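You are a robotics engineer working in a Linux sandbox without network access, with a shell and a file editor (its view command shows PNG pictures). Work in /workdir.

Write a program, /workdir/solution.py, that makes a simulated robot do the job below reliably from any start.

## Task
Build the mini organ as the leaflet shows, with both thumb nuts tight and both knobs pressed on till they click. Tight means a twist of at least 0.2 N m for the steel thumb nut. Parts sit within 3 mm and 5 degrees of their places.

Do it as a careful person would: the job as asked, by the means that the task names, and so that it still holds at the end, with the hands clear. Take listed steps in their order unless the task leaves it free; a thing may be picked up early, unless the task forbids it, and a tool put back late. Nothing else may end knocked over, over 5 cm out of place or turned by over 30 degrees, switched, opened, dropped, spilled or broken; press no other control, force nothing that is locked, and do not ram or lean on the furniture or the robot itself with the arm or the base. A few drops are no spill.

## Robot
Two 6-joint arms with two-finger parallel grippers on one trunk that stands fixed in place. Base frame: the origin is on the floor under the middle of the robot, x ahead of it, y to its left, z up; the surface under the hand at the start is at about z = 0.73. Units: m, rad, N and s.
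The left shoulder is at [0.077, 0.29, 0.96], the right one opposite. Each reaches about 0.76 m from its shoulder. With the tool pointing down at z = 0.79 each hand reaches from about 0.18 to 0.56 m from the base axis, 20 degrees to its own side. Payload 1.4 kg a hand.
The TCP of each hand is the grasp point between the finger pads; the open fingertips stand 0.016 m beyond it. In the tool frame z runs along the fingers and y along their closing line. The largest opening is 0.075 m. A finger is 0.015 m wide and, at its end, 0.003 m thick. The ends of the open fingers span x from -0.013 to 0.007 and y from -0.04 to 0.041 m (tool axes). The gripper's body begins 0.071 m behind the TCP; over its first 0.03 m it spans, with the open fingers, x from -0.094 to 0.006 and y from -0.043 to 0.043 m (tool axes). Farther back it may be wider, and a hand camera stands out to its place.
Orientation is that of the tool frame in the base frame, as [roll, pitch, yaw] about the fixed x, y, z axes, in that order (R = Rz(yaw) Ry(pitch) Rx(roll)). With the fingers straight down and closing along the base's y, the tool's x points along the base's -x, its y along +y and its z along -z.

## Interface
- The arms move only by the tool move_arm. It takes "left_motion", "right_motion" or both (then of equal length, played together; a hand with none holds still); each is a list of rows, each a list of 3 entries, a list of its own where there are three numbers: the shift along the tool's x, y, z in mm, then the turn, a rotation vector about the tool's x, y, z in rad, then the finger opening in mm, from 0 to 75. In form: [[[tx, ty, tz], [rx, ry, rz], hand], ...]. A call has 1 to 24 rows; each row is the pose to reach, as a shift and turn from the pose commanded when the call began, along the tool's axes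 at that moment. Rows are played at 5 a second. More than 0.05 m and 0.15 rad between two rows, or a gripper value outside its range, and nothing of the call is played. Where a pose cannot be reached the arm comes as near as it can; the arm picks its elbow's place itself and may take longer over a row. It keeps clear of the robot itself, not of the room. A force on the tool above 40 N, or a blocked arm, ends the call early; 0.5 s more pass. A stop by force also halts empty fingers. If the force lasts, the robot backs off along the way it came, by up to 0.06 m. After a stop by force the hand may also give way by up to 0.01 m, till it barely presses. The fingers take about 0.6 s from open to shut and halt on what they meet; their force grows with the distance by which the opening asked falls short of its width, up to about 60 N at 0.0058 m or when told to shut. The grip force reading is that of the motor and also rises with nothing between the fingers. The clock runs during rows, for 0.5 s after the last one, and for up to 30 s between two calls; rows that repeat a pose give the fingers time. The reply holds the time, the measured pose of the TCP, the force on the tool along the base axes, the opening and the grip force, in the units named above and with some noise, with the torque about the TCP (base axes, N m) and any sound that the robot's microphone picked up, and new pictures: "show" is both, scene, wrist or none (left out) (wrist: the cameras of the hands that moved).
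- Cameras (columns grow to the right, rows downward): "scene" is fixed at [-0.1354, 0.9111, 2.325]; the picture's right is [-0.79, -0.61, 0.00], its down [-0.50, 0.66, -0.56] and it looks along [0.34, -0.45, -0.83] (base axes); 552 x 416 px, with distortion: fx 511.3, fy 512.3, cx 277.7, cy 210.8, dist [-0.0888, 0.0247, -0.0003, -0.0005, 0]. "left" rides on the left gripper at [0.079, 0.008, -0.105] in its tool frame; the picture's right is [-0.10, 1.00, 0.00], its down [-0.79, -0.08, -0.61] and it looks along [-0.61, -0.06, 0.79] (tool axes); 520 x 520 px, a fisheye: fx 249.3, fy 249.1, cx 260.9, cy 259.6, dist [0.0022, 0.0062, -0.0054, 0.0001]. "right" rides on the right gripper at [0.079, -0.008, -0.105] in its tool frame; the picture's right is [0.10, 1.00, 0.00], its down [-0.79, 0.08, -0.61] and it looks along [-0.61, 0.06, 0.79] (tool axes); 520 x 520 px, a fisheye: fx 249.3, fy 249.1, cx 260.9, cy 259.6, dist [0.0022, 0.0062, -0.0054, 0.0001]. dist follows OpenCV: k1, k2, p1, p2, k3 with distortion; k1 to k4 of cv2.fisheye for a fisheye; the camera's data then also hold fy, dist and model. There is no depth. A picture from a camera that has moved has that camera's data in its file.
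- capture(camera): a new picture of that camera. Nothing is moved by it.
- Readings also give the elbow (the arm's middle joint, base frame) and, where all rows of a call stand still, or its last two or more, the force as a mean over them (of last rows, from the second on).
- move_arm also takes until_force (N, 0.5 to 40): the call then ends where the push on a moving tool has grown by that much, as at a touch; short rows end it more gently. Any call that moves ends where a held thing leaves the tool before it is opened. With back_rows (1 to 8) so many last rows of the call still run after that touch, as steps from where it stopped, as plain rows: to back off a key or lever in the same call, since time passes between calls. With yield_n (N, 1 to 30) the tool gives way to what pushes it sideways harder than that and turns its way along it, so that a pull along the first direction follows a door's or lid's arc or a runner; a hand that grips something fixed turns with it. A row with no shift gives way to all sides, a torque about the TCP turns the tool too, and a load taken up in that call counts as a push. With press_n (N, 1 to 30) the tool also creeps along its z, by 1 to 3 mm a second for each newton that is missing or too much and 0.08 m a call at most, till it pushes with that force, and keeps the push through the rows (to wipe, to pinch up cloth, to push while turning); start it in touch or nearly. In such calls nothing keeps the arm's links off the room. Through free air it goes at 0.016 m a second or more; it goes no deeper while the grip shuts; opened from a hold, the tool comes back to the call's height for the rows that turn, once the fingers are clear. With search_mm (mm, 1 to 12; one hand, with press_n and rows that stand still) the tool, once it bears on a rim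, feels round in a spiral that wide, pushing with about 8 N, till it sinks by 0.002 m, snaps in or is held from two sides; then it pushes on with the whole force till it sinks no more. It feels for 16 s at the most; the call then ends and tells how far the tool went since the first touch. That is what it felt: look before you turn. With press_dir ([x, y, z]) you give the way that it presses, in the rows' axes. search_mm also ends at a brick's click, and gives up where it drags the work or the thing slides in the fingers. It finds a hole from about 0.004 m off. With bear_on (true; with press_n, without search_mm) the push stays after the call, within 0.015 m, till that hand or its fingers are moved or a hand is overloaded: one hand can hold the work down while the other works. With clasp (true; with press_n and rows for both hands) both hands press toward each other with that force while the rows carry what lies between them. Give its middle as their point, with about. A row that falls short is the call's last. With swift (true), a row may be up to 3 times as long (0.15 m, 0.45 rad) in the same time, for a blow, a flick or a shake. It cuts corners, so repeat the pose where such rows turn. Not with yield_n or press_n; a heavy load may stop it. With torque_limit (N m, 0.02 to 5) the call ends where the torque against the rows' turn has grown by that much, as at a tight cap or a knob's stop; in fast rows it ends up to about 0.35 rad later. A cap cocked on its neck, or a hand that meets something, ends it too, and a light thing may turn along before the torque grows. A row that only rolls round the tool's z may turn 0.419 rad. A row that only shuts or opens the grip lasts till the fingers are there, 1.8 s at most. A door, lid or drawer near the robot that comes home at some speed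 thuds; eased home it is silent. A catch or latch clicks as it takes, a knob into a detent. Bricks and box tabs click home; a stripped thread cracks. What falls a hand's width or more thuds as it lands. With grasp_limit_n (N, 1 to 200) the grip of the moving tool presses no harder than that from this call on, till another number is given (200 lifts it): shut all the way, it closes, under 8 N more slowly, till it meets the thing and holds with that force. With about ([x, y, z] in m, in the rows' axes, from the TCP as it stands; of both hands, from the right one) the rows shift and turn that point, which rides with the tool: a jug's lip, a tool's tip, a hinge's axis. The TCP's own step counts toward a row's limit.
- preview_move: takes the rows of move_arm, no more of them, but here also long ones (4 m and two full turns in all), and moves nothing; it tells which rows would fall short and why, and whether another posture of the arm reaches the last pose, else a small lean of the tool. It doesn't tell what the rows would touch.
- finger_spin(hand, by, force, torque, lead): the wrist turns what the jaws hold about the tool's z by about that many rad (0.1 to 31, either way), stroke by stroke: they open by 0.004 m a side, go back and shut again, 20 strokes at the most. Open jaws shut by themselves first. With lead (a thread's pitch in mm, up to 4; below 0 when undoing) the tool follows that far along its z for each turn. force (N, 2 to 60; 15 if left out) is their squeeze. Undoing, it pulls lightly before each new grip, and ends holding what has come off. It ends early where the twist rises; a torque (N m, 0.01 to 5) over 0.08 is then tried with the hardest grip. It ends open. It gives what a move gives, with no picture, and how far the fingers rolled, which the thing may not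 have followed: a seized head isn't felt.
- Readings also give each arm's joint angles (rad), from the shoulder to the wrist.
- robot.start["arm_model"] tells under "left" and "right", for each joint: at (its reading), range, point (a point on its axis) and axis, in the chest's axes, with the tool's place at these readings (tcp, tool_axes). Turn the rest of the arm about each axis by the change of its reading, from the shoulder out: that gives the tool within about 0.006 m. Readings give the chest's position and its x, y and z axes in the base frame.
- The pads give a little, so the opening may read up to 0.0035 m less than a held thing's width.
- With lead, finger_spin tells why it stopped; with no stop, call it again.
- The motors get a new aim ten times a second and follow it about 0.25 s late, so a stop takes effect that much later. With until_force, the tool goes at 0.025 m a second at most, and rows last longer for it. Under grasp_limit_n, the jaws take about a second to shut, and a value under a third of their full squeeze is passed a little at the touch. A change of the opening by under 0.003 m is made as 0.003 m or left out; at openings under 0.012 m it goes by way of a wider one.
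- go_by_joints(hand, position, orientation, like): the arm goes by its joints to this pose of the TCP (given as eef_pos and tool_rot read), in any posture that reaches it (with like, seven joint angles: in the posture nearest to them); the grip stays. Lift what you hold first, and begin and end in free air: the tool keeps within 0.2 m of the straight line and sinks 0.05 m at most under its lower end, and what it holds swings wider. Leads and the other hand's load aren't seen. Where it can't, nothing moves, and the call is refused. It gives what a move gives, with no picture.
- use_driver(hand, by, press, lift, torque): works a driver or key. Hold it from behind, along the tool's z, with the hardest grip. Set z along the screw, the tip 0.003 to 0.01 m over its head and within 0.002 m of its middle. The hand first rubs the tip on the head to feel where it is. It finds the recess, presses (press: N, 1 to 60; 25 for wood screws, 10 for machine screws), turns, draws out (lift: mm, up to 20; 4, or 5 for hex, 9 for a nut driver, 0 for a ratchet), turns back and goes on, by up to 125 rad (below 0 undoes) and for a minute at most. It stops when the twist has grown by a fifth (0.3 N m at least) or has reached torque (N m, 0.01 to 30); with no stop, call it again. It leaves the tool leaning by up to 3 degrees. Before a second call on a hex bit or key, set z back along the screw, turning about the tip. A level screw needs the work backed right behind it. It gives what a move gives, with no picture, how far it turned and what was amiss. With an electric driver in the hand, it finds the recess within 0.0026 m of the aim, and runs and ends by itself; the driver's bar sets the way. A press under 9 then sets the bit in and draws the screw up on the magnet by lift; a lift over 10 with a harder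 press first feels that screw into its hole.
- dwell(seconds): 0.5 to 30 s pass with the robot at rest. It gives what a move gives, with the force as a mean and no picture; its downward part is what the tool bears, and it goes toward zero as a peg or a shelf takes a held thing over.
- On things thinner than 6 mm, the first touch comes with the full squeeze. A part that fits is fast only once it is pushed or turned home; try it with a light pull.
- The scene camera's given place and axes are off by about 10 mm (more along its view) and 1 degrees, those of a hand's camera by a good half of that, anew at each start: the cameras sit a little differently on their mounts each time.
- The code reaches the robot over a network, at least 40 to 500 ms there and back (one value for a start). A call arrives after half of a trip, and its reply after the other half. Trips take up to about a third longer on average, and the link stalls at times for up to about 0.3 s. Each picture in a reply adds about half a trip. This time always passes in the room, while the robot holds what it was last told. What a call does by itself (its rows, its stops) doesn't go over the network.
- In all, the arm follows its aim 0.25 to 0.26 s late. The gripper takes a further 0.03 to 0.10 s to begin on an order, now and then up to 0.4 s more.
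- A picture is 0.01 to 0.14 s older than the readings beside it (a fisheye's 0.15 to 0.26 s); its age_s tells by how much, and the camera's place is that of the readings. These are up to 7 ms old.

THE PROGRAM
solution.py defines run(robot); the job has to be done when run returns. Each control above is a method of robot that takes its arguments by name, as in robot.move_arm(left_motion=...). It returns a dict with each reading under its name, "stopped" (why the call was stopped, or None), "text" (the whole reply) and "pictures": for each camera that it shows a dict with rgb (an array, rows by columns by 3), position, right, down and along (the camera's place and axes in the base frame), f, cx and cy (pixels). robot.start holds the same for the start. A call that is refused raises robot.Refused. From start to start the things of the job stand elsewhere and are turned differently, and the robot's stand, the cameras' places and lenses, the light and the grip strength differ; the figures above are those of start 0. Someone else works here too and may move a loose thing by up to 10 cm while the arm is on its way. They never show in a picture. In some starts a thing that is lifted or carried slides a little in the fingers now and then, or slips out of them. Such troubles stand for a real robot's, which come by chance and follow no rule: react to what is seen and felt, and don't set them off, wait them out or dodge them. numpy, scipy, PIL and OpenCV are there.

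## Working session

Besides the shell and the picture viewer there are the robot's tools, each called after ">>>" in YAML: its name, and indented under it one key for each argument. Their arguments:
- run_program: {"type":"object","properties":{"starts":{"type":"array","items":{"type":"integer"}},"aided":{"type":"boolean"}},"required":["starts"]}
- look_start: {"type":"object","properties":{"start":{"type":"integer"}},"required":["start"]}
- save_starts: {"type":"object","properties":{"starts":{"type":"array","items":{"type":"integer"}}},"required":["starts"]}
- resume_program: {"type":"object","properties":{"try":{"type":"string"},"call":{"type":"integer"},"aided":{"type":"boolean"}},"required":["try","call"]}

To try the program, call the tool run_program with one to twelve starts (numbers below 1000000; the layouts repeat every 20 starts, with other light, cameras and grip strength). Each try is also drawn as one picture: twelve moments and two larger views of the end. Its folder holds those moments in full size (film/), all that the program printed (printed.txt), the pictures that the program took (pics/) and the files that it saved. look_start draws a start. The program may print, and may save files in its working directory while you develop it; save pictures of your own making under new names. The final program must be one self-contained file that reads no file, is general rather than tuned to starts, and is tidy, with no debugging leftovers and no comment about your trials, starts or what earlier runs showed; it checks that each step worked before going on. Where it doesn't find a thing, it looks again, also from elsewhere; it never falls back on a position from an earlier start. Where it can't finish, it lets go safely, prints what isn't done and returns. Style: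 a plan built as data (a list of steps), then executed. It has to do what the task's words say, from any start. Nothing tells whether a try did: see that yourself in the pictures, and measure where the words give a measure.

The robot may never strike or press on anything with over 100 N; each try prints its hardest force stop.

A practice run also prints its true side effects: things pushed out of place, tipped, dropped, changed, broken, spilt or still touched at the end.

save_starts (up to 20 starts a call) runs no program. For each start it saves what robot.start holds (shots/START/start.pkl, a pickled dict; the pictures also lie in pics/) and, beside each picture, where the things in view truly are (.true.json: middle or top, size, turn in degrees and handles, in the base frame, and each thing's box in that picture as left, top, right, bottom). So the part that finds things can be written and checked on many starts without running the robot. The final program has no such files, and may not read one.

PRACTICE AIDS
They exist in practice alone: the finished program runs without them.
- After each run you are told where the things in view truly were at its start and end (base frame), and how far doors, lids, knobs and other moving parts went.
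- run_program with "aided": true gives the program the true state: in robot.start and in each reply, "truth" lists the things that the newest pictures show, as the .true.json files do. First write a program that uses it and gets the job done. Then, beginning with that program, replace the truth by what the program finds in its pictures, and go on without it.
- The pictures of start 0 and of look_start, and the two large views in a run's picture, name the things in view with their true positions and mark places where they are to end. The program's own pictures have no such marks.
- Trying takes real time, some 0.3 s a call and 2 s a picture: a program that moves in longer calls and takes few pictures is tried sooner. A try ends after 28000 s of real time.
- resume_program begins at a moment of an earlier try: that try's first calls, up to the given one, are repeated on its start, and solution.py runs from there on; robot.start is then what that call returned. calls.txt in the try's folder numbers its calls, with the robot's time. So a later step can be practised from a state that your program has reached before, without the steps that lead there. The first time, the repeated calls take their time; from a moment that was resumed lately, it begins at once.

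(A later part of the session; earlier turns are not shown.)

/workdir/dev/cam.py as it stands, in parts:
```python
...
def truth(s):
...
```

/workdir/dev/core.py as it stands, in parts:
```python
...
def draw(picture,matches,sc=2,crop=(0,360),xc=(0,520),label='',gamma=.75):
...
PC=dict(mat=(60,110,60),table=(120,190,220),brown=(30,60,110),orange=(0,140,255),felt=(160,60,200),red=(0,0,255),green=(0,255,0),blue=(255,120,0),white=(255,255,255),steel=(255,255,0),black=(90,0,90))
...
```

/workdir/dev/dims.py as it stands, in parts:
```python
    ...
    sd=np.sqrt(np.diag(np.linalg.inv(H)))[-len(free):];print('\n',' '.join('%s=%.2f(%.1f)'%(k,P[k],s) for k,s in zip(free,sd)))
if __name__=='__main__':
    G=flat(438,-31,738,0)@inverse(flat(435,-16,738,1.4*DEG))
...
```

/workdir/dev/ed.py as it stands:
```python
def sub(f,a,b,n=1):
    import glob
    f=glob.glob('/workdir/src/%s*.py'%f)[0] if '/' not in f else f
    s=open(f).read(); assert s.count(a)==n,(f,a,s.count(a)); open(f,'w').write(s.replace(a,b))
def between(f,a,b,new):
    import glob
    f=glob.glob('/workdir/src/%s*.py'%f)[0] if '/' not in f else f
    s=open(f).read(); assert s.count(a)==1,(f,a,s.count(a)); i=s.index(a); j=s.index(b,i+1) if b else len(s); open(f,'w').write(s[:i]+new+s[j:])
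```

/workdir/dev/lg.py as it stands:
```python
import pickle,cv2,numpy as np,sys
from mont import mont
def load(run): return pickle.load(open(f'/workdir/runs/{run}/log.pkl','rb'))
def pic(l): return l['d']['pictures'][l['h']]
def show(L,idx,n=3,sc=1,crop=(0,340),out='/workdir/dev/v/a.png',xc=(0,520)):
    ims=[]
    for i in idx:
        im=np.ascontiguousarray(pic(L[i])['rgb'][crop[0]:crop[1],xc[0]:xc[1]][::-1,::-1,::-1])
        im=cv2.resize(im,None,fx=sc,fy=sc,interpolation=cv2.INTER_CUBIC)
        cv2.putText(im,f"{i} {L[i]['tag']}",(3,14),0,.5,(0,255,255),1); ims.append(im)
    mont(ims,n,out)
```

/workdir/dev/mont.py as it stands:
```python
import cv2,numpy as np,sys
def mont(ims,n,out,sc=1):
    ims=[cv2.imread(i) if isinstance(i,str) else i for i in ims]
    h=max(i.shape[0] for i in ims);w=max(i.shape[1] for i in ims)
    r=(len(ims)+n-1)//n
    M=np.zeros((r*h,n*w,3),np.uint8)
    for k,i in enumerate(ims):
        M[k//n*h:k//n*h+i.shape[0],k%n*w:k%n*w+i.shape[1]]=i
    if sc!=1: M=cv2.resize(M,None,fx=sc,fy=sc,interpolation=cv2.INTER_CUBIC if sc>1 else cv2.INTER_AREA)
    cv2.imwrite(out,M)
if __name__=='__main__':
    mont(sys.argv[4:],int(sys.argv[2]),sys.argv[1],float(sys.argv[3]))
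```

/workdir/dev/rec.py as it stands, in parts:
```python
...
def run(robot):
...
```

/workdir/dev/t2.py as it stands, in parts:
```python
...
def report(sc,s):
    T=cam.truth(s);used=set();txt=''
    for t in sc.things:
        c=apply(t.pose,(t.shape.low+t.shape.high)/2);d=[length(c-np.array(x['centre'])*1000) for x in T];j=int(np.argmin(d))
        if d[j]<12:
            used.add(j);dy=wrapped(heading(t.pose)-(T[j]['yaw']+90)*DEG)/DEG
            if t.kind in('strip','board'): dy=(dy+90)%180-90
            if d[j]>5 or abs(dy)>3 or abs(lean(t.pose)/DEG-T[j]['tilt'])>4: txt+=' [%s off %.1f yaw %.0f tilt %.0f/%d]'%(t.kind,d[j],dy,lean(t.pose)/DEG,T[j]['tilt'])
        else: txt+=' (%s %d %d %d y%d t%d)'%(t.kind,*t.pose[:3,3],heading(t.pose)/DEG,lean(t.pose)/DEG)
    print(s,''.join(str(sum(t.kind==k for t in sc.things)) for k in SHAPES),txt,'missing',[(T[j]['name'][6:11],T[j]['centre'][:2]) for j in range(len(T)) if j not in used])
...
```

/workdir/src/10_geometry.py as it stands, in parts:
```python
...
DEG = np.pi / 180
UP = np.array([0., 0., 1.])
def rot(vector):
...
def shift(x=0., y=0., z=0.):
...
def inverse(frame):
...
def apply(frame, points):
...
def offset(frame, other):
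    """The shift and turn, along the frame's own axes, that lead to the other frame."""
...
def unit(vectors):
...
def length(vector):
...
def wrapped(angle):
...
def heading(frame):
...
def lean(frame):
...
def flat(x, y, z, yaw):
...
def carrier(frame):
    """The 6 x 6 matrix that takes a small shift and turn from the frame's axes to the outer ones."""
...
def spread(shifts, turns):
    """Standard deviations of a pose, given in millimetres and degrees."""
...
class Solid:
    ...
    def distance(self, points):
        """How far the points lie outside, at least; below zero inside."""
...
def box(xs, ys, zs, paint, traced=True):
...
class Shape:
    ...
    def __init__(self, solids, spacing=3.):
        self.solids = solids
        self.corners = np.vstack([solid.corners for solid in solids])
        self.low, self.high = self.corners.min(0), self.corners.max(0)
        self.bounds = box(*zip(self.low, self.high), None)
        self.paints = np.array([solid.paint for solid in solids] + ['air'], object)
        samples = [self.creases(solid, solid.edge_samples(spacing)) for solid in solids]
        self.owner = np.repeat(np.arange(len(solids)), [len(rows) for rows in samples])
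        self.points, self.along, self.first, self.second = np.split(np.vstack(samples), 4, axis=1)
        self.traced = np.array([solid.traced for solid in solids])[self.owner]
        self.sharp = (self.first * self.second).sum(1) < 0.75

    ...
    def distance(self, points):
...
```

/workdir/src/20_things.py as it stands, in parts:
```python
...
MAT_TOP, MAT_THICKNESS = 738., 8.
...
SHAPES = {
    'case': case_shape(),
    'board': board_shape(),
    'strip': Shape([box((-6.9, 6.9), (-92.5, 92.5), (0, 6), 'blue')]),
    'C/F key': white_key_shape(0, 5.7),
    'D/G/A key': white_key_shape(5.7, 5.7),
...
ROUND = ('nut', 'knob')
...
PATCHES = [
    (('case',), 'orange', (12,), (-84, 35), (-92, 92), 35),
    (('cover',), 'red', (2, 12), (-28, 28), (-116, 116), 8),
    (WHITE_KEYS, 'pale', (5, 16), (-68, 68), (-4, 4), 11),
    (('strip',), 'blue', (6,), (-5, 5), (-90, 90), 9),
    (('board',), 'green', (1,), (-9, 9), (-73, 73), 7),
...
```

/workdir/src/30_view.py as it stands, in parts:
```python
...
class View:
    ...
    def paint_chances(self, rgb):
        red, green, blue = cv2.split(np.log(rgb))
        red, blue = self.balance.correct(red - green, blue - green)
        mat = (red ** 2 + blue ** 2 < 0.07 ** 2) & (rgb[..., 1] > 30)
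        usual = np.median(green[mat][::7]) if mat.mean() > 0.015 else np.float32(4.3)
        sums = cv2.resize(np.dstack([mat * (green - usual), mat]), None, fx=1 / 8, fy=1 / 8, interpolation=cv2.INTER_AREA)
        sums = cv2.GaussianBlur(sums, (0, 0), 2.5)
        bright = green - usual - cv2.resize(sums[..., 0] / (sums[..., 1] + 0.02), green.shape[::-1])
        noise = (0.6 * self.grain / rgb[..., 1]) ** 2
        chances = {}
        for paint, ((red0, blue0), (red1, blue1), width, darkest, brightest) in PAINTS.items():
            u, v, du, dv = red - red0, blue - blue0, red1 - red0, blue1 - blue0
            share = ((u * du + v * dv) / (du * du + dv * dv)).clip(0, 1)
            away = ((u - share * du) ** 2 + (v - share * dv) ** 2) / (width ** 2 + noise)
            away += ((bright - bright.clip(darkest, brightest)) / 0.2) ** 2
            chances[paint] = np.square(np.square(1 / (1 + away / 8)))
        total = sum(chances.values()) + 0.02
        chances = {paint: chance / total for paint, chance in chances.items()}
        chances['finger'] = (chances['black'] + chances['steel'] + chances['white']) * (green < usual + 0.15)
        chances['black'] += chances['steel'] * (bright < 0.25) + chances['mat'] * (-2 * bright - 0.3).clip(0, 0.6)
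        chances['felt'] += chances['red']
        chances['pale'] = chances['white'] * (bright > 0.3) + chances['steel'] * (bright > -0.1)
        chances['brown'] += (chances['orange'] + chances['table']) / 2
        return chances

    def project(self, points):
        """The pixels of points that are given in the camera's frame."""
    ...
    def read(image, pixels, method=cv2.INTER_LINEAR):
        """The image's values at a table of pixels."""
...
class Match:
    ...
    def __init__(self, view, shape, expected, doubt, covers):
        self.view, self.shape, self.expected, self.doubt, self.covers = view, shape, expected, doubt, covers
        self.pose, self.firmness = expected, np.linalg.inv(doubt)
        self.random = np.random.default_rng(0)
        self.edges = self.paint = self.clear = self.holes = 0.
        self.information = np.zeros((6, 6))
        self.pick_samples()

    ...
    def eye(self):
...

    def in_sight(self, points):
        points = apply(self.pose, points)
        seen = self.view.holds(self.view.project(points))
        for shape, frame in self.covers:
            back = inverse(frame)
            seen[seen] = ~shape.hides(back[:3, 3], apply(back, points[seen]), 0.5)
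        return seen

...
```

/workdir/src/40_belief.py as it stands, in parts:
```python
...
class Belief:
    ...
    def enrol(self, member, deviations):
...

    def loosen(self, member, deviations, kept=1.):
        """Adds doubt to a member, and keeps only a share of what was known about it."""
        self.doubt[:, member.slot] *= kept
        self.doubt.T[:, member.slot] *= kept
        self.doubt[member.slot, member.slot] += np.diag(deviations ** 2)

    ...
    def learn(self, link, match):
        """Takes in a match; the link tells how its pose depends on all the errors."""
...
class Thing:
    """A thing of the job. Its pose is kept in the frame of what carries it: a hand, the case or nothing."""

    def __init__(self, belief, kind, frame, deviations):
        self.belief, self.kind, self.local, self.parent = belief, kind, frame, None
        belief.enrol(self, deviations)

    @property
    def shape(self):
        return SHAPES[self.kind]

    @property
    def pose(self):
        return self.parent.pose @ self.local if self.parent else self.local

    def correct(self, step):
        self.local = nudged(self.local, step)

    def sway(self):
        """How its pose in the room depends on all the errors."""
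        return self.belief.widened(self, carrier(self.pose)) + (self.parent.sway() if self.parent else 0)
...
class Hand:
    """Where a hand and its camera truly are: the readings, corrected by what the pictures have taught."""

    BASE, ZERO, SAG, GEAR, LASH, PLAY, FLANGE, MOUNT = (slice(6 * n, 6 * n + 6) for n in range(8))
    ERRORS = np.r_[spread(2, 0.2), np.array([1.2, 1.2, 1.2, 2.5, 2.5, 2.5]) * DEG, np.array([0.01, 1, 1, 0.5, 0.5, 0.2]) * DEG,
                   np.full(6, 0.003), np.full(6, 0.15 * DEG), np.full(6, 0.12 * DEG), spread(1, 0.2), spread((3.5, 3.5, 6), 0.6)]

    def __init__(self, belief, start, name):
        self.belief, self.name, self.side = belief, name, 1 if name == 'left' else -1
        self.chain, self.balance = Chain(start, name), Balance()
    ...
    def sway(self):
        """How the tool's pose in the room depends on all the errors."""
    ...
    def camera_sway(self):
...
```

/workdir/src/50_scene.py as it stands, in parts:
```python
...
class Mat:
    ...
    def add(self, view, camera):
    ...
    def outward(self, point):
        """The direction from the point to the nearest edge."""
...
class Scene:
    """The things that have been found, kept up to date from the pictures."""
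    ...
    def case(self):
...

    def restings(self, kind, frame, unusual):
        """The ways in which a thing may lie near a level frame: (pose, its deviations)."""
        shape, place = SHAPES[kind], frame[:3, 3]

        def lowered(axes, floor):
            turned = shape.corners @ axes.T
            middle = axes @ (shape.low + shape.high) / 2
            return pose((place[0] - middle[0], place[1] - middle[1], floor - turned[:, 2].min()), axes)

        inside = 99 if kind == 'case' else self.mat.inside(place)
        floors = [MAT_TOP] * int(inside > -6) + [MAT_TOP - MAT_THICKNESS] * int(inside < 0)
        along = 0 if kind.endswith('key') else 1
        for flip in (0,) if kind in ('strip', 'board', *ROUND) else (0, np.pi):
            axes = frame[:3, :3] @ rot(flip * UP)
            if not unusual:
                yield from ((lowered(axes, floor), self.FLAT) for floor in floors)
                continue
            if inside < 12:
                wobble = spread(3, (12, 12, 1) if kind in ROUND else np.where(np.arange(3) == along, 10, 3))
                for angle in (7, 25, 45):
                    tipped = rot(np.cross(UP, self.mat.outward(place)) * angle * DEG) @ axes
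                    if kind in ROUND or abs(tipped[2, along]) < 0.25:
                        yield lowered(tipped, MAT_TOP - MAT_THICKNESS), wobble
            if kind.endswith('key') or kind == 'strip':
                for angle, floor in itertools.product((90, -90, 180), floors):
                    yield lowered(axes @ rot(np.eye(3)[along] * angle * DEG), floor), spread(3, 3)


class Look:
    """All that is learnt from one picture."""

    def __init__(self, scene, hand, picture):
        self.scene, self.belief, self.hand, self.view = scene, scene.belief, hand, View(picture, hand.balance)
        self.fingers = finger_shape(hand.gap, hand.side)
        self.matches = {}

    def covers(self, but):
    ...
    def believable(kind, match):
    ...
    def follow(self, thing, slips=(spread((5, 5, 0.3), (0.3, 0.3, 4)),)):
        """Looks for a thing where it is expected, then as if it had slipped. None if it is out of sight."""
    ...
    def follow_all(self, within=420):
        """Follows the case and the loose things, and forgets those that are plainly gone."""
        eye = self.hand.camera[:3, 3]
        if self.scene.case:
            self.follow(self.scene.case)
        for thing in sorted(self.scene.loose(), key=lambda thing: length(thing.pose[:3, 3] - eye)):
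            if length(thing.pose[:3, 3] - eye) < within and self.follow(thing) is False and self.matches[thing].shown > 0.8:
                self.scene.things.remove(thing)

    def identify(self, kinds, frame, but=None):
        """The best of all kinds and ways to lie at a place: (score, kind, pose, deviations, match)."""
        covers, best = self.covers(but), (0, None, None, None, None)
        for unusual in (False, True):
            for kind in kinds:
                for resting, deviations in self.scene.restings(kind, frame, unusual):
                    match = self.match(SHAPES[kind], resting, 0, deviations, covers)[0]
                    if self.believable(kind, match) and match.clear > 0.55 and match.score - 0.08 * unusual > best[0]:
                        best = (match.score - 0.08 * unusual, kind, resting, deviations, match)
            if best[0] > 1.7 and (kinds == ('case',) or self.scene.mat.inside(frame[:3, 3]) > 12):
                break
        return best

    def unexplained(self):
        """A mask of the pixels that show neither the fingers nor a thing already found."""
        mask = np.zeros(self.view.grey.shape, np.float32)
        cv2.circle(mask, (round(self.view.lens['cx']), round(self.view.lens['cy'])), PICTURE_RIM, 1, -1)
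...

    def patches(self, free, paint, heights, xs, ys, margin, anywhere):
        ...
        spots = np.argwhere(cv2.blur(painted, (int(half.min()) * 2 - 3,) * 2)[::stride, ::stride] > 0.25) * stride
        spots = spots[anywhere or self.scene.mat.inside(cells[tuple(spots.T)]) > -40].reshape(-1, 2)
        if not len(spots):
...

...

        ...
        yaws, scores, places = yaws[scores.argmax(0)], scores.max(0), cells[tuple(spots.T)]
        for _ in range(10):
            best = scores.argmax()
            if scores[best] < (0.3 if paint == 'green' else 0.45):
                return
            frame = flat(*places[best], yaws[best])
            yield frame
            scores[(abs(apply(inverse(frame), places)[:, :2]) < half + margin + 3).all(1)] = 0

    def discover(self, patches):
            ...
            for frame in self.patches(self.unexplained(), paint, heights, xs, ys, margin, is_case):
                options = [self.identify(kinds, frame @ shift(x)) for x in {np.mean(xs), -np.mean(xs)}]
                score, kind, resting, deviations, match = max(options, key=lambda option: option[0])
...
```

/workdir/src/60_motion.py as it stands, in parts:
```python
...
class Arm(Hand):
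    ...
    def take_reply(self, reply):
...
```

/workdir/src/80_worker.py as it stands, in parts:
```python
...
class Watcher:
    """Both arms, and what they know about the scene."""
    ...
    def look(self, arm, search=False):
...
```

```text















































































































































































































































































 11123515119
calls 14 t 89.4 cpu 48

start 14: the program ran to its end; ended at 99 s after 14 calls; force stops 0; side effects: none; picture: runs/008_start14/film.png
truly, at the start (base frame, m): mini organ case middle [0.385, -0.027, 0.769], turned -90.0 degrees; loose white key middle [0.435, 0.21, 0.746], turned -91.0 degrees; loose white key middle [0.259, 0.21, 0.746], turned -90.0 degrees; loose white key middle [0.462, 0.421, 0.742], turned -87.0 degrees; loose white key middle [0.259, 0.154, 0.746], turned -88.0 degrees; loose white key middle [0.435, 0.265, 0.746], turned -88.0 degrees; loose white key middle [0.435, 0.154, 0.746], turned -89.0 degrees; loose white key middle [0.281, 0.289, 0.746], turned -64.0 degrees; loose white key middle [0.498, 0.335, 0.746], turned 89.0 degrees; loose black key middle [0.236, -0.202, 0.751], turned -92.0 degrees; loose black key middle [0.236, -0.25, 0.751], turned -89.0 degrees; loose black key middle [0.236, -0.298, 0.751], turned -91.0 degrees; loose black key middle [0.31, -0.428, 0.751], turned -11.0 degrees; loose black key middle [0.215, -0.425, 0.751], turned 38.0 degrees; contact strip middle [0.231, -0.089, 0.742], turned -110.0 degrees; encoder circuit board middle [0.353, -0.272, 0.763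], turned -90.0 degrees
truly, at the end (base frame, m): mini organ case middle [0.385, -0.027, 0.769], turned -90.0 degrees; loose white key middle [0.435, 0.21, 0.746], turned -91.0 degrees; loose white key middle [0.259, 0.21, 0.746], turned -90.0 degrees; loose white key middle [0.462, 0.421, 0.742], turned -87.0 degrees; loose white key middle [0.259, 0.154, 0.746], turned -88.0 degrees; loose white key middle [0.435, 0.265, 0.746], turned -88.0 degrees; loose white key middle [0.435, 0.154, 0.746], turned -89.0 degrees; loose white key middle [0.281, 0.289, 0.746], turned -64.0 degrees; loose white key middle [0.498, 0.335, 0.746], turned 89.0 degrees; loose black key middle [0.236, -0.202, 0.751], turned -92.0 degrees; loose black key middle [0.236, -0.25, 0.751], turned -89.0 degrees; loose black key middle [0.236, -0.298, 0.751], turned -91.0 degrees; loose black key middle [0.31, -0.428, 0.751], turned -11.0 degrees; loose black key middle [0.215, -0.425, 0.751], turned 38.0 degrees; contact strip middle [0.231, -0.089, 0.742], turned -110.0 degrees; encoder circuit board middle [0.353, -0.272, 0.763], turned -90.0 degrees































































































































































































































































































































































































































































































































































































































































































































































































































































































































































































































































































































































































































































































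




















































































































































































































































































































































































































































































































































































































































































































































































































































































 11133326137
calls 14 t 98.7 cpu 50

start 15: the program ran to its end; ended at 105 s after 15 calls; force stops 0; side effects: none; picture: runs/008_start15/film.png
truly, at the start (base frame, m): mini organ case middle [0.535, 0.073, 0.769], turned -90.0 degrees; loose white key middle [0.585, 0.31, 0.746], turned -91.0 degrees; loose white key middle [0.382, 0.303, 0.746], turned -88.0 degrees; loose white key middle [0.577, 0.458, 0.746], turned -88.0 degrees; loose white key middle [0.409, 0.253, 0.746], turned -88.0 degrees; loose white key middle [0.585, 0.365, 0.746], turned -88.0 degrees; loose white key middle [0.585, 0.254, 0.746], turned -89.0 degrees; loose white key middle [0.409, 0.366, 0.746], turned -92.0 degrees; loose white key middle [0.572, 0.409, 0.746], turned -85.0 degrees; loose black key middle [0.412, 0.035, 0.751], turned -6.0 degrees; loose black key middle [0.386, -0.15, 0.751], turned -89.0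 degrees; loose black key middle [0.386, -0.198, 0.751], turned -91.0 degrees; loose black key middle [0.386, -0.246, 0.751], turned -88.0 degrees; loose black key middle [0.383, -0.327, 0.751], turned -66.0 degrees; contact strip middle [0.38, 0.073, 0.742], turned -90.0 degrees; encoder circuit board middle [0.511, -0.164, 0.763], turned -100.0 degrees
truly, at the end (base frame, m): mini organ case middle [0.535, 0.073, 0.769], turned -90.0 degrees; loose white key middle [0.585, 0.31, 0.746], turned -91.0 degrees; loose white key middle [0.382, 0.303, 0.746], turned -88.0 degrees; loose white key middle [0.577, 0.458, 0.746], turned -88.0 degrees; loose white key middle [0.409, 0.253, 0.746], turned -88.0 degrees; loose white key middle [0.585, 0.365, 0.746], turned -88.0 degrees; loose white key middle [0.585, 0.254, 0.746], turned -89.0 degrees; loose white key middle [0.409, 0.366, 0.746], turned -92.0 degrees; loose white key middle [0.572, 0.409, 0.746], turned -85.0 degrees; loose black key middle [0.412, 0.035, 0.751], turned -6.0 degrees; loose black key middle [0.386, -0.15, 0.751], turned -89.0 degrees; loose black key middle [0.386, -0.198, 0.751], turned -91.0 degrees; loose black key middle [0.386, -0.246, 0.751], turned -88.0 degrees; loose black key middle [0.383, -0.327, 0.751], turned -66.0 degrees; contact strip middle [0.38, 0.073, 0.742], turned -90.0 degrees; encoder circuit board middle [0.511, -0.164, 0.763], turned -100.0 degrees



















































































































































































































































































































































































































































































































































































































































































































































































































































































































































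
































































































































































































































































































































































































































































































































































































































































































































































































































































































































































































































































































































































































































 11144126126
calls 15 t 104.7 cpu 50

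start 18: the program ran to its end; ended at 102 s after 15 calls; force stops 0; side effects: none; picture: runs/008_start18/film.png
truly, at the start (base frame, m): mini organ case middle [0.535, 0.073, 0.769], turned -90.0 degrees; loose white key middle [0.585, 0.31, 0.746], turned -91.0 degrees; loose white key middle [0.427, 0.538, 0.74], turned 4.0 degrees; loose white key middle [0.585, 0.478, 0.746], turned -92.0 degrees; loose white key middle [0.409, 0.254, 0.746], turned -88.0 degrees; loose white key middle [0.585, 0.366, 0.746], turned -88.0 degrees; loose white key middle [0.585, 0.254, 0.746], turned -89.0 degrees; loose white key middle [0.384, 0.358, 0.746], turned 93.0 degrees; loose white key middle [0.585, 0.422, 0.746], turned -90.0 degrees; loose black key middle [0.371, -0.08, 0.751], turned -130.0 degrees; loose black key middle [0.386, -0.15, 0.751], turned -89.0 degrees; loose black key middle [0.385, -0.207, 0.751], turned 56.0 degrees; loose black key middle [0.404, -0.346, 0.751], turned -113.0 degrees; loose black key middle [0.386, -0.294, 0.751], turned -90.0 degrees; contact strip middle [0.38, 0.073, 0.742], turned -90.0 degrees; encoder circuit board middle [0.503, -0.172, 0.763], turned -90.0 degrees
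truly, at the end (base frame, m): mini organ case middle [0.535, 0.073, 0.769], turned -90.0 degrees; loose white key middle [0.585, 0.31, 0.746], turned -91.0 degrees; loose white key middle [0.427, 0.538, 0.74], turned 4.0 degrees; loose white key middle [0.585, 0.478, 0.746], turned -92.0 degrees; loose white key middle [0.409, 0.254, 0.746], turned -88.0 degrees; loose white key middle [0.585, 0.366, 0.746], turned -88.0 degrees; loose white key middle [0.585, 0.254, 0.746], turned -89.0 degrees; loose white key middle [0.384, 0.358, 0.746], turned 93.0 degrees; loose white key middle [0.585, 0.422, 0.746], turned -90.0 degrees; loose black key middle [0.371, -0.08, 0.751], turned -130.0 degrees; loose black key middle [0.386, -0.15, 0.751], turned -89.0 degrees; loose black key middle [0.385, -0.207, 0.751], turned 56.0 degrees; loose black key middle [0.404, -0.346, 0.751], turned -113.0 degrees; loose black key middle [0.386, -0.294, 0.751], turned -90.0 degrees; contact strip middle [0.38, 0.073, 0.742], turned -90.0 degrees; encoder circuit board middle [0.503, -0.172, 0.763], turned -90.0 degrees



























































































































































































































































































































































































































































































































































































































































































































































































































































































































































































































































































































































































































































































































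
























































































































































































































































































































































































































































































































































































































































































































































































































































 11133336123
calls 15 t 102.0 cpu 52

start 19: the program ran to its end; ended at 84 s after 14 calls; force stops 0; side effects: none; picture: runs/008_start19/film.png
truly, at the start (base frame, m): mini organ case middle [0.487, 0.026, 0.769], turned -91.0 degrees; loose white key middle [0.54, 0.262, 0.746], turned -92.0 degrees; loose white key middle [0.364, 0.265, 0.746], turned -91.0 degrees; loose white key middle [0.62, 0.43, 0.746], turned 97.0 degrees; loose white key middle [0.363, 0.208, 0.746], turned -89.0 degrees; loose white key middle [0.541, 0.317, 0.746], turned -89.0 degrees; loose white key middle [0.539, 0.206, 0.746], turned -90.0 degrees; loose white key middle [0.363, 0.331, 0.746], turned 93.0 degrees; loose white key middle [0.676, 0.324, 0.738], turned -28.0 degrees; loose black key middle [0.273, 0.015, 0.751], turned 171.0 degrees; loose black key middle [0.379, -0.28, 0.751], turned -82.0 degrees; loose black key middle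 [0.305, -0.195, 0.751], turned 116.0 degrees; loose black key middle [0.426, -0.406, 0.751], turned -87.0 degrees; loose black key middle [0.347, -0.366, 0.751], turned 162.0 degrees; contact strip middle [0.332, 0.028, 0.742], turned -91.0 degrees; encoder circuit board middle [0.451, -0.219, 0.763], turned -91.0 degrees
truly, at the end (base frame, m): mini organ case middle [0.487, 0.026, 0.769], turned -91.0 degrees; loose white key middle [0.54, 0.262, 0.746], turned -92.0 degrees; loose white key middle [0.364, 0.265, 0.746], turned -91.0 degrees; loose white key middle [0.62, 0.43, 0.746], turned 97.0 degrees; loose white key middle [0.363, 0.208, 0.746], turned -89.0 degrees; loose white key middle [0.541, 0.317, 0.746], turned -89.0 degrees; loose white key middle [0.539, 0.206, 0.746], turned -90.0 degrees; loose white key middle [0.363, 0.331, 0.746], turned 93.0 degrees; loose white key middle [0.676, 0.324, 0.738], turned -28.0 degrees; loose black key middle [0.273, 0.015, 0.751], turned 171.0 degrees; loose black key middle [0.379, -0.28, 0.751], turned -82.0 degrees; loose black key middle [0.305, -0.195, 0.751], turned 116.0 degrees; loose black key middle [0.426, -0.406, 0.751], turned -87.0 degrees; loose black key middle [0.347, -0.366, 0.751], turned 162.0 degrees; contact strip middle [0.332, 0.028, 0.742], turned -91.0 degrees; encoder circuit board middle [0.451, -0.219, 0.763], turned -91.0 degrees






















































































































































































































































































































































































































































































































































































































































































































































































































































































































































































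





























































































































































































































































































































































































































































































































































































































































































































































































































































































































































































































































































































































































 11124318125
calls 14 t 83.4 cpu 39
```

```bash
cd /workdir/dev && cat >> core.py <<'E'
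def records(run):
    f=open(glob.glob('/workdir/runs/%s/rec.pkl'%run)[0],'rb');out=[]
    while True:
        try: out.append(pickle.load(f))
        except Exception: return out
def undo(d): return dict(d,pictures={k:dict(v,rgb=cv2.imdecode(v['rgb'],1)) for k,v in d['pictures'].items()})
class Replay:
    class Refused(Exception): pass
    def __init__(s,run,n=0):
        s.calls=[r for r in records(run) if r[0]=='call'];s.start=undo(s.calls[0][4]);s.n=n
    def __getattr__(s,name):
        def call(**kw):
            s.n+=1;return undo(s.calls[s.n][4])
        return call
def note(*a): print(*a)
def topmap(sc,s=None,k=2.):
    im=np.full((int(620/k),int(1150/k),3),255,np.uint8);o=sc.case.pose[:3,3] if sc.case else np.array([400,0,0])
    P=lambda p:np.round(np.c_[(575-p[:,1]+o[1])/k,(320-p[:,0]+o[0])/k]).astype(np.int32)
    cv2.polylines(im,[P(apply(sc.mat.frame,[(a*sc.mat.half[0],b*sc.mat.half[1],0) for a,b in((1,1),(1,-1),(-1,-1),(-1,1))]))],True,(0,120,0))
    for t in sc.things:
        for so in t.shape.solids:
            col={'white':(180,180,180),'hole':(0,0,255),None:(100,100,100),'black':(0,0,0)}.get(so.paint) or PC[so.paint]
            cv2.fillConvexPoly(im,cv2.convexHull(P(apply(t.pose,so.corners))),col)
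        if lean(t.pose)>.06: cv2.putText(im,'%d'%(lean(t.pose)/DEG),tuple(P(t.pose[None,:3,3])[0].tolist()),0,.4,(255,0,255))
    for c in (aligned_truth(sc,s) if s is not None else []): cv2.circle(im,tuple(P(c['f'][None,:3,3])[0].tolist()),3,(255,0,0),1)
    cv2.putText(im,str(s),(4,14),0,.5,(0,0,0));return im
def aligned_truth(sc,s):
    T=cam.truth(s%20)
    for t in T: t['f']=flat(*np.array(t['centre'])*1000,(t['yaw']+90)*DEG)
    c=[t for t in T if 'case' in t['name']][0];A=flat(*sc.case.pose[:2,3],769,heading(sc.case.pose))@inverse(c['f'])
    for t in T: t['f']=A@t['f']
    return T
E
cat > t4.py <<'E'
from core import *
def istrue(sc,s,t):
    T=aligned_truth(sc,s);c=apply(t.pose,(t.shape.low+t.shape.high)/2);d=[length(c-x['f'][:3,3]) for x in T];j=int(np.argmin(d))
    if d[j]>14 or t.kind in ROUND: return None
    dy=wrapped(heading(t.pose)-heading(T[j]['f']))/DEG
    if t.kind in('strip','board'): dy=(dy+90)%180-90
    return j,d[j],dy,T[j]['tilt']
def replay(run,s,verbose):
    R=Replay(run);w=Watcher(R);sc=w.scene;t0=time.time();ims=[]
    for a in w.arms: w.look(a)
    for c in R.calls[1:]:
        d=undo(c[4]);a=w.arms['right_motion' in c[3]];a.take_reply(d)
        if not d['pictures']: continue
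        before=list(sc.things);k=w.look(a,bool(sc.case))
        for t in sc.things:
            if t not in before and verbose and t in k.matches:
                m=k.matches[t];tr=istrue(sc,s,t)
                if verbose(t,tr):
                    u,v=k.view.project(apply(m.pose,(t.shape.low+t.shape.high)/2));r=28 if t.kind in ROUND else 70;u=np.clip(u,r,520-r);v=np.clip(v,r,520-r)
                    im=draw(k.view.lens,[m],sc=75/r,crop=(v-r,v+r),xc=(u-r,u+r),label='%d.%d %s t%d'%(s,c[1],t.kind[:4],lean(t.pose)/DEG))
                    cv2.putText(im,'%d %d %d %d %d'%(m.edges*100,m.paint*100,m.clear*100,m.holes*100,length(m.eye)),(1,145),0,.4,(0,255,255));ims.append(im)
    txt='';used=set();T=aligned_truth(sc,s)
    for t in sc.things:
        tr=istrue(sc,s,t)
        if tr:
            used.add(tr[0])
            if tr[1]>8 or abs(tr[2])>4 or abs(lean(t.pose)/DEG-tr[3])>5: txt+=' [%s off %.1f yaw %.0f tilt %.0f/%d]'%(t.kind,tr[1],tr[2],lean(t.pose)/DEG,tr[3])
        elif t.kind not in('cover',*ROUND): txt+=' (%s %d %d t%d)'%(t.kind[:5],*t.pose[:2,3],lean(t.pose)/DEG)
    print(s,''.join(str(sum(t.kind==k for t in sc.things)) for k in SHAPES),'%.0fs'%(time.time()-t0),txt,'miss',[(T[j]['name'][6:11],T[j]['centre'][:2],T[j]['tilt']) for j in range(len(T)) if j not in used],'mat',sc.mat.half.round(),flush=True)
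    return topmap(sc,s,2.5),ims
def job(run): return replay(run,int(run.split('start')[1]),V)
if __name__=='__main__':
    import multiprocessing as mp
    cv2.setNumThreads(1)
    V=eval('lambda t,tr:'+sys.argv[1]);runs=[os.path.basename(r) for p in sys.argv[2:] for r in sorted(glob.glob('/workdir/runs/'+p))]
    res=mp.Pool(2).map(job,runs,1);mont([r[0] for r in res],4,'v/b.png');ims=[i for r in res for i in r[1]]
    if ims: mont(ims[:84],12,'v/a.png')
E
python t4.py "not tr and t.kind!='cover'" 008_start{0,3,10,12}
```

```text
3 111442291214 43s  [E/B key off 13.9 yaw -0 tilt 179/0] [D/G/A key off 2.7 yaw 1 tilt 174/0] (D/G/A 624 289 t0) [high C key off 11.0 yaw 179 tilt 7/6] (C/F k 225 58 t104) (D/G/A 214 332 t103) [C/F key off 9.0 yaw -1 tilt 175/0] (C/F k 662 -4 t34) [black key off 9.5 yaw -177 tilt 177/0] (high  246 -329 t166) (black 477 -480 t48) (black 339 -486 t173) (black 254 -490 t173) (black 529 -485 t41) miss [('white', [0.668, 0.272], 0)] mat [178. 438.]
0 11143226125 47s  (C/F k 208 328 t104) (black 651 474 t179) (C/F k 640 -76 t38) (high  306 -458 t78) miss [] mat [439. 178.]
10 11123325129 43s  (E/B k 653 94 t35) (high  232 -324 t15) [black key off 4.0 yaw -0 tilt 176/0] miss [] mat [178. 437.]
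12 11123515119 41s  (E/B k 533 7 t38) [black key off 6.4 yaw -179 tilt 178/0] (E/B k 528 106 t38) (E/B k 207 -450 t48) miss [] mat [178. 438.]
```

View /workdir/dev/v/a.png

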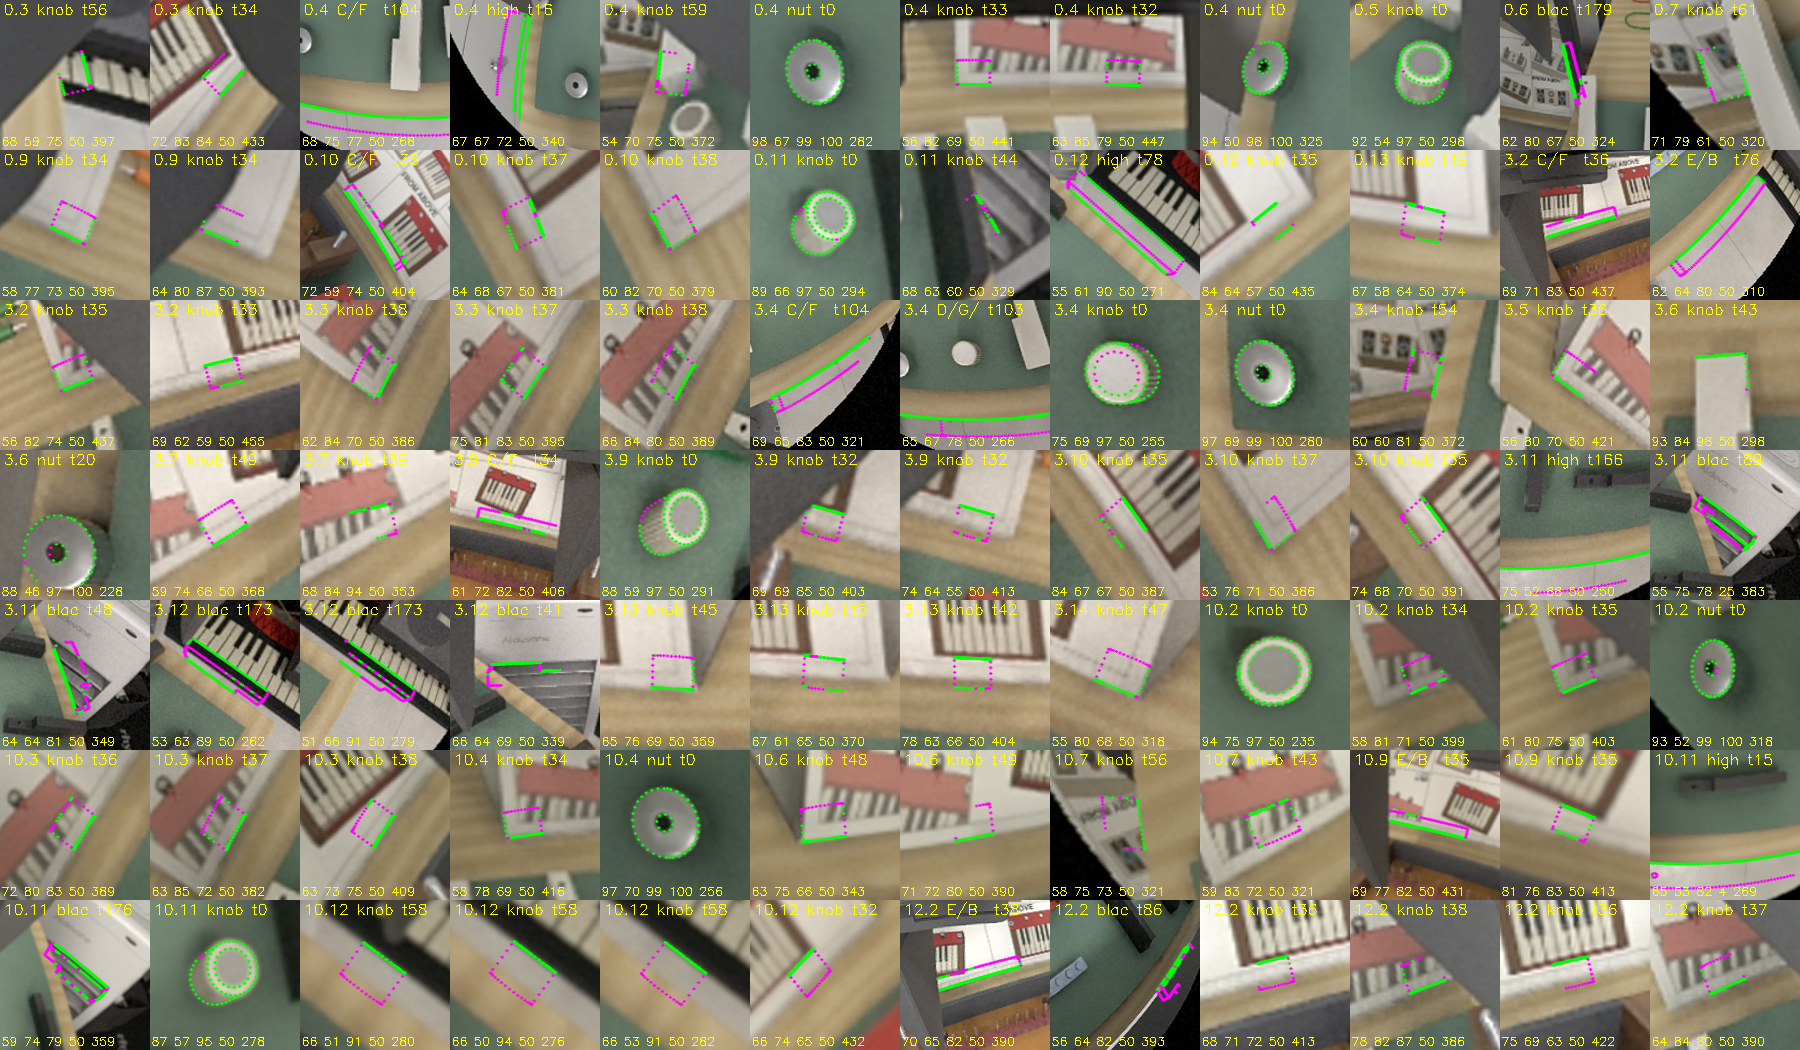

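```bash
cd /workdir/dev && python - <<'E'
from ed import *
between('50','    def restings(self, kind, frame, unusual):','class Look:','''    def restings(self, kind, frame, roll):
        """The ways in which a thing may lie near a level frame, rolled about its length: (pose, its deviations)."""
        shape, place = SHAPES[kind], frame[:3, 3]
        along = np.eye(3)[0 if kind.endswith('key') else 1]
        inside = 99 if kind == 'case' else self.mat.inside(place)
        edge = np.cross(UP, self.mat.outward(place))

        def lowered(axes, floor):
            middle = axes @ shape.middle
            return pose((place[0] - middle[0], place[1] - middle[1], floor - (shape.corners @ axes[2]).min()), axes)

        for flip in (0,) if kind in ('strip', 'board', *ROUND) else (0, np.pi):
            axes = frame[:3, :3] @ rot(flip * UP) @ rot(along * roll * DEG)
            if inside > -6:
                yield lowered(axes, MAT_TOP), self.FLAT
            for angle in np.array([0, 5, 25, 45] if inside < 8 else []) * DEG:
                tipped = lowered(rot(edge * angle) @ axes, MAT_TOP - MAT_THICKNESS)
                points = apply(tipped, shape.points)
                overlap = self.mat.inside(points[points[:, 2] < MAT_TOP]).max()
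                if angle == 0 and overlap < 6:
                    yield tipped, self.FLAT
                elif angle > 0 and abs(overlap) < 4 + 3 / angle and kind in ROUND:
                    yield tipped, spread(3, (10, 10, 1))
                elif angle > 0 and abs(overlap) < 4 + 3 / angle and abs(tipped[2, :3] @ along) < 0.2:
                    yield tipped, spread(3, 3 + 6 * along)


''')
between('50','    def identify(self, kinds, frame, but=None):','    def unexplained','''    def identify(self, kinds, frames, but=None):
        """The best of all kinds and ways to lie at the frames, or None if none is convincing."""
        covers, found = self.covers(but), []
        for roll in (0, 90, -90) if kinds[0].endswith('key') else (0,):
            for kind, frame in itertools.product(kinds, frames):
                for resting, deviations in self.scene.restings(kind, frame, roll):
                    match = self.match(SHAPES[kind], resting, 0, deviations, covers)[0]
                    score = match.score - 0.1 * bool(roll) - 0.05 * (deviations is not Scene.FLAT)
                    if self.believable(kind, match) and match.clear > 0.7 and score > 1.45:
                        found.append(Sighting(score, kind, resting, deviations, match))
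            if any(sighting.score > 1.8 for sighting in found):
                break
        return max(found, key=lambda sighting: sighting.score, default=None)

''')
sub('50','class Look:','''Sighting = namedtuple('Sighting', 'score kind resting deviations match')


class Look:''')
between('50','''                options = [self.identify''',None,'''                sighting = self.identify(kinds, [frame @ shift(x) for x in {np.mean(xs), -np.mean(xs)}])
                if sighting and sighting.match.shown > (0.35 if is_case else 0.7) and self.has_room(sighting):
                    self.adopt(sighting)
                    if is_case:
                        break

    def has_room(self, sighting):
        points = apply(self.hand.camera @ sighting.match.pose, SHAPES[sighting.kind].points)
        return all((thing.shape.bounds.distance(apply(inverse(thing.pose), points)) < 0.5).mean() < 0.2 for thing in self.scene.things)

    def adopt(self, sighting):
        thing = Thing(self.belief, sighting.kind, sighting.resting, sighting.deviations)
        self.scene.things.append(thing)
        self.belief.learn(carrier(inverse(thing.pose)) @ (thing.sway() - self.hand.camera_sway()), sighting.match)
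        self.matches[thing] = sighting.match
        thing.best_view = sighting.match.detail

    def reconsider(self, thing):
        """Decides anew what a thing is and which way round it lies, if this is the best view of it so far."""
        match = self.matches[thing]
        if match.detail > 1.15 * thing.best_view and match.shown > 0.85:
            thing.best_view = match.detail
            level = flat(*apply(thing.pose, thing.shape.middle)[:2], MAT_TOP, heading(thing.pose))
            sighting = self.identify(next(row[0] for row in PATCHES if thing.kind in row[0]), [level], thing)
            if sighting and (sighting.kind != thing.kind or length(offset(thing.pose, sighting.resting)[3:]) > 1):
                self.scene.forget(thing)
                self.adopt(sighting)


''')
sub('50','''            if length(thing.pose[:3, 3] - eye) < within and self.follow(thing) is False and self.matches[thing].shown > 0.8:
                self.scene.things.remove(thing)
''','''            sight = eye - thing.pose[:3, 3]
            if length(sight) < within and unit(sight)[2] > 0.5:
                found = self.follow(thing)
                if found:
                    self.reconsider(thing)
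                elif found is False and self.matches[thing].shown > 0.8 and self.matches[thing].detail > 0.6 * thing.best_view:
                    self.scene.forget(thing)
''')
sub('50','''    def restings(''','''    def forget(self, thing):
        self.things.remove(thing)
        self.belief.dismiss(thing)

    def restings(''')
sub('40','''    def loosen(self''','''    def dismiss(self, member):
        size = member.slot.stop - member.slot.start
        self.doubt = np.delete(np.delete(self.doubt, member.slot, 0), member.slot, 1)
        for later in self.members[self.members.index(member) + 1:]:
            later.slot = slice(later.slot.start - size, later.slot.stop - size)
        self.members.remove(member)

    def loosen(self''')
sub('40','''        belief.enrol(self, deviations)

    @property
    def shape''','''        self.best_view = 0.
        belief.enrol(self, deviations)

    @property
    def shape''')
sub('30','''    def in_sight(self''','''    @property
    def detail(self):
        """How good a view this is: near, steep and unhindered."""
        return self.shown ** 2 * np.sqrt(abs(unit(self.eye)[2])) / max(length(self.eye), 170)

    def in_sight(self''')
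sub('10','''        self.bounds = box(''','''        self.middle, self.radius = (self.low + self.high) / 2, length(self.high - self.low) / 2
        self.bounds = box(''')
sub('30','''        self.view, self.shape, self.expected, self.doubt, self.covers = view, shape, expected, doubt, covers
''','''        self.view, self.shape, self.expected, self.doubt = view, shape, expected, doubt
        sight = unit(apply(expected, shape.middle))
        self.covers = [(other, inverse(frame)) for other, frame in covers
                       if length(np.cross(apply(frame, other.middle), sight)) < shape.radius + other.radius]
''')
sub('30','''        for shape, frame in self.covers:
            back = inverse(frame)
''','''        for shape, back in self.covers:
''')
sub('30','''        chances['brown'] +=''','''        chances['ground'] = chances['mat'] + chances['seam'] + chances['table'] + chances['brown']
        chances['brown'] +=''')
sub('50','> -40].reshape','> -110].reshape')
sub('50','''        for _ in range(10):
            best = scores.argmax()
            if scores[best] < (0.3 if paint == 'green' else 0.45):
                return
            frame = flat(*places[best], yaws[best])
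            yield frame
''','''        for _ in range(25):
            best = scores.argmax()
            if scores[best] < (0.3 if paint == 'green' else 0.45):
                return
            frame = flat(*places[best], yaws[best])
            around = self.view.project(apply(inverse(self.hand.camera) @ frame, np.c_[rim, np.full(len(rim), heights[-1])]))[None]
            open_to_view = self.view.read(free, around)
            if anywhere or (self.view.read(self.view.chances['ground'], around) * open_to_view).sum() > 0.4 * open_to_view.sum():
                yield frame
''')
E
python t4.py "(not tr and t.kind!='cover' and (lean(t.pose)>.05 or t.kind not in ROUND)) or (tr and (abs(tr[2])>10 or lean(t.pose)>.05))" 008_start\*
```

```text
1 11133215122 27s  (C/F k 202 -397 t62) miss [] mat [436. 178.]
0 11123215123 32s  miss [] mat [438. 179.]
10 11123115122 21s  miss [('white', [0.339, 0.423], 24)] mat [177. 439.]
11 11123213113 25s  miss [('black', [0.227, -0.29], 0), ('black', [0.32, -0.302], 0)] mat [178. 440.]
12 11123214112 20s  miss [('black', [0.219, -0.292], 0)] mat [437. 178.]
14 11123215122 23s  miss [] mat [178. 438.]
15 11123215122 19s  miss [] mat [437. 180.]
18 11122214122 20s  miss [('white', [0.427, 0.538], 90), ('black', [0.385, -0.207], 0)] mat [434. 179.]
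19 11123215112 18s  [C/F key off 11.1 yaw 1 tilt 0/0] [C/F key off 9.6 yaw 0 tilt 0/0] [D/G/A key off 10.3 yaw 0 tilt 0/0] [high C key off 12.5 yaw 1 tilt 1/0] [D/G/A key off 11.7 yaw 0 tilt 0/0] [strip off 8.5 yaw 1 tilt 0/0] [D/G/A key off 9.2 yaw 1 tilt 0/0] [E/B key off 10.6 yaw 0 tilt 0/0] [E/B key off 12.1 yaw -0 tilt 0/0] [black key off 9.4 yaw 0 tilt 1/0] [black key off 8.4 yaw 1 tilt 0/0] miss [] mat [179. 443.]
2 11123215111 17s  miss [] mat [440. 179.]
3 11123215122 23s  miss [] mat [180. 439.]
8 11122215121 24s  [C/F key off 10.8 yaw -0 tilt 0/0] [D/G/A key off 10.0 yaw -1 tilt 1/0] [D/G/A key off 11.4 yaw -0 tilt 0/0] [black key off 8.0 yaw 0 tilt 0/0] [black key off 10.6 yaw 0 tilt 0/0] miss [('white', [0.433, 0.366], 0)] mat [440. 180.]
```

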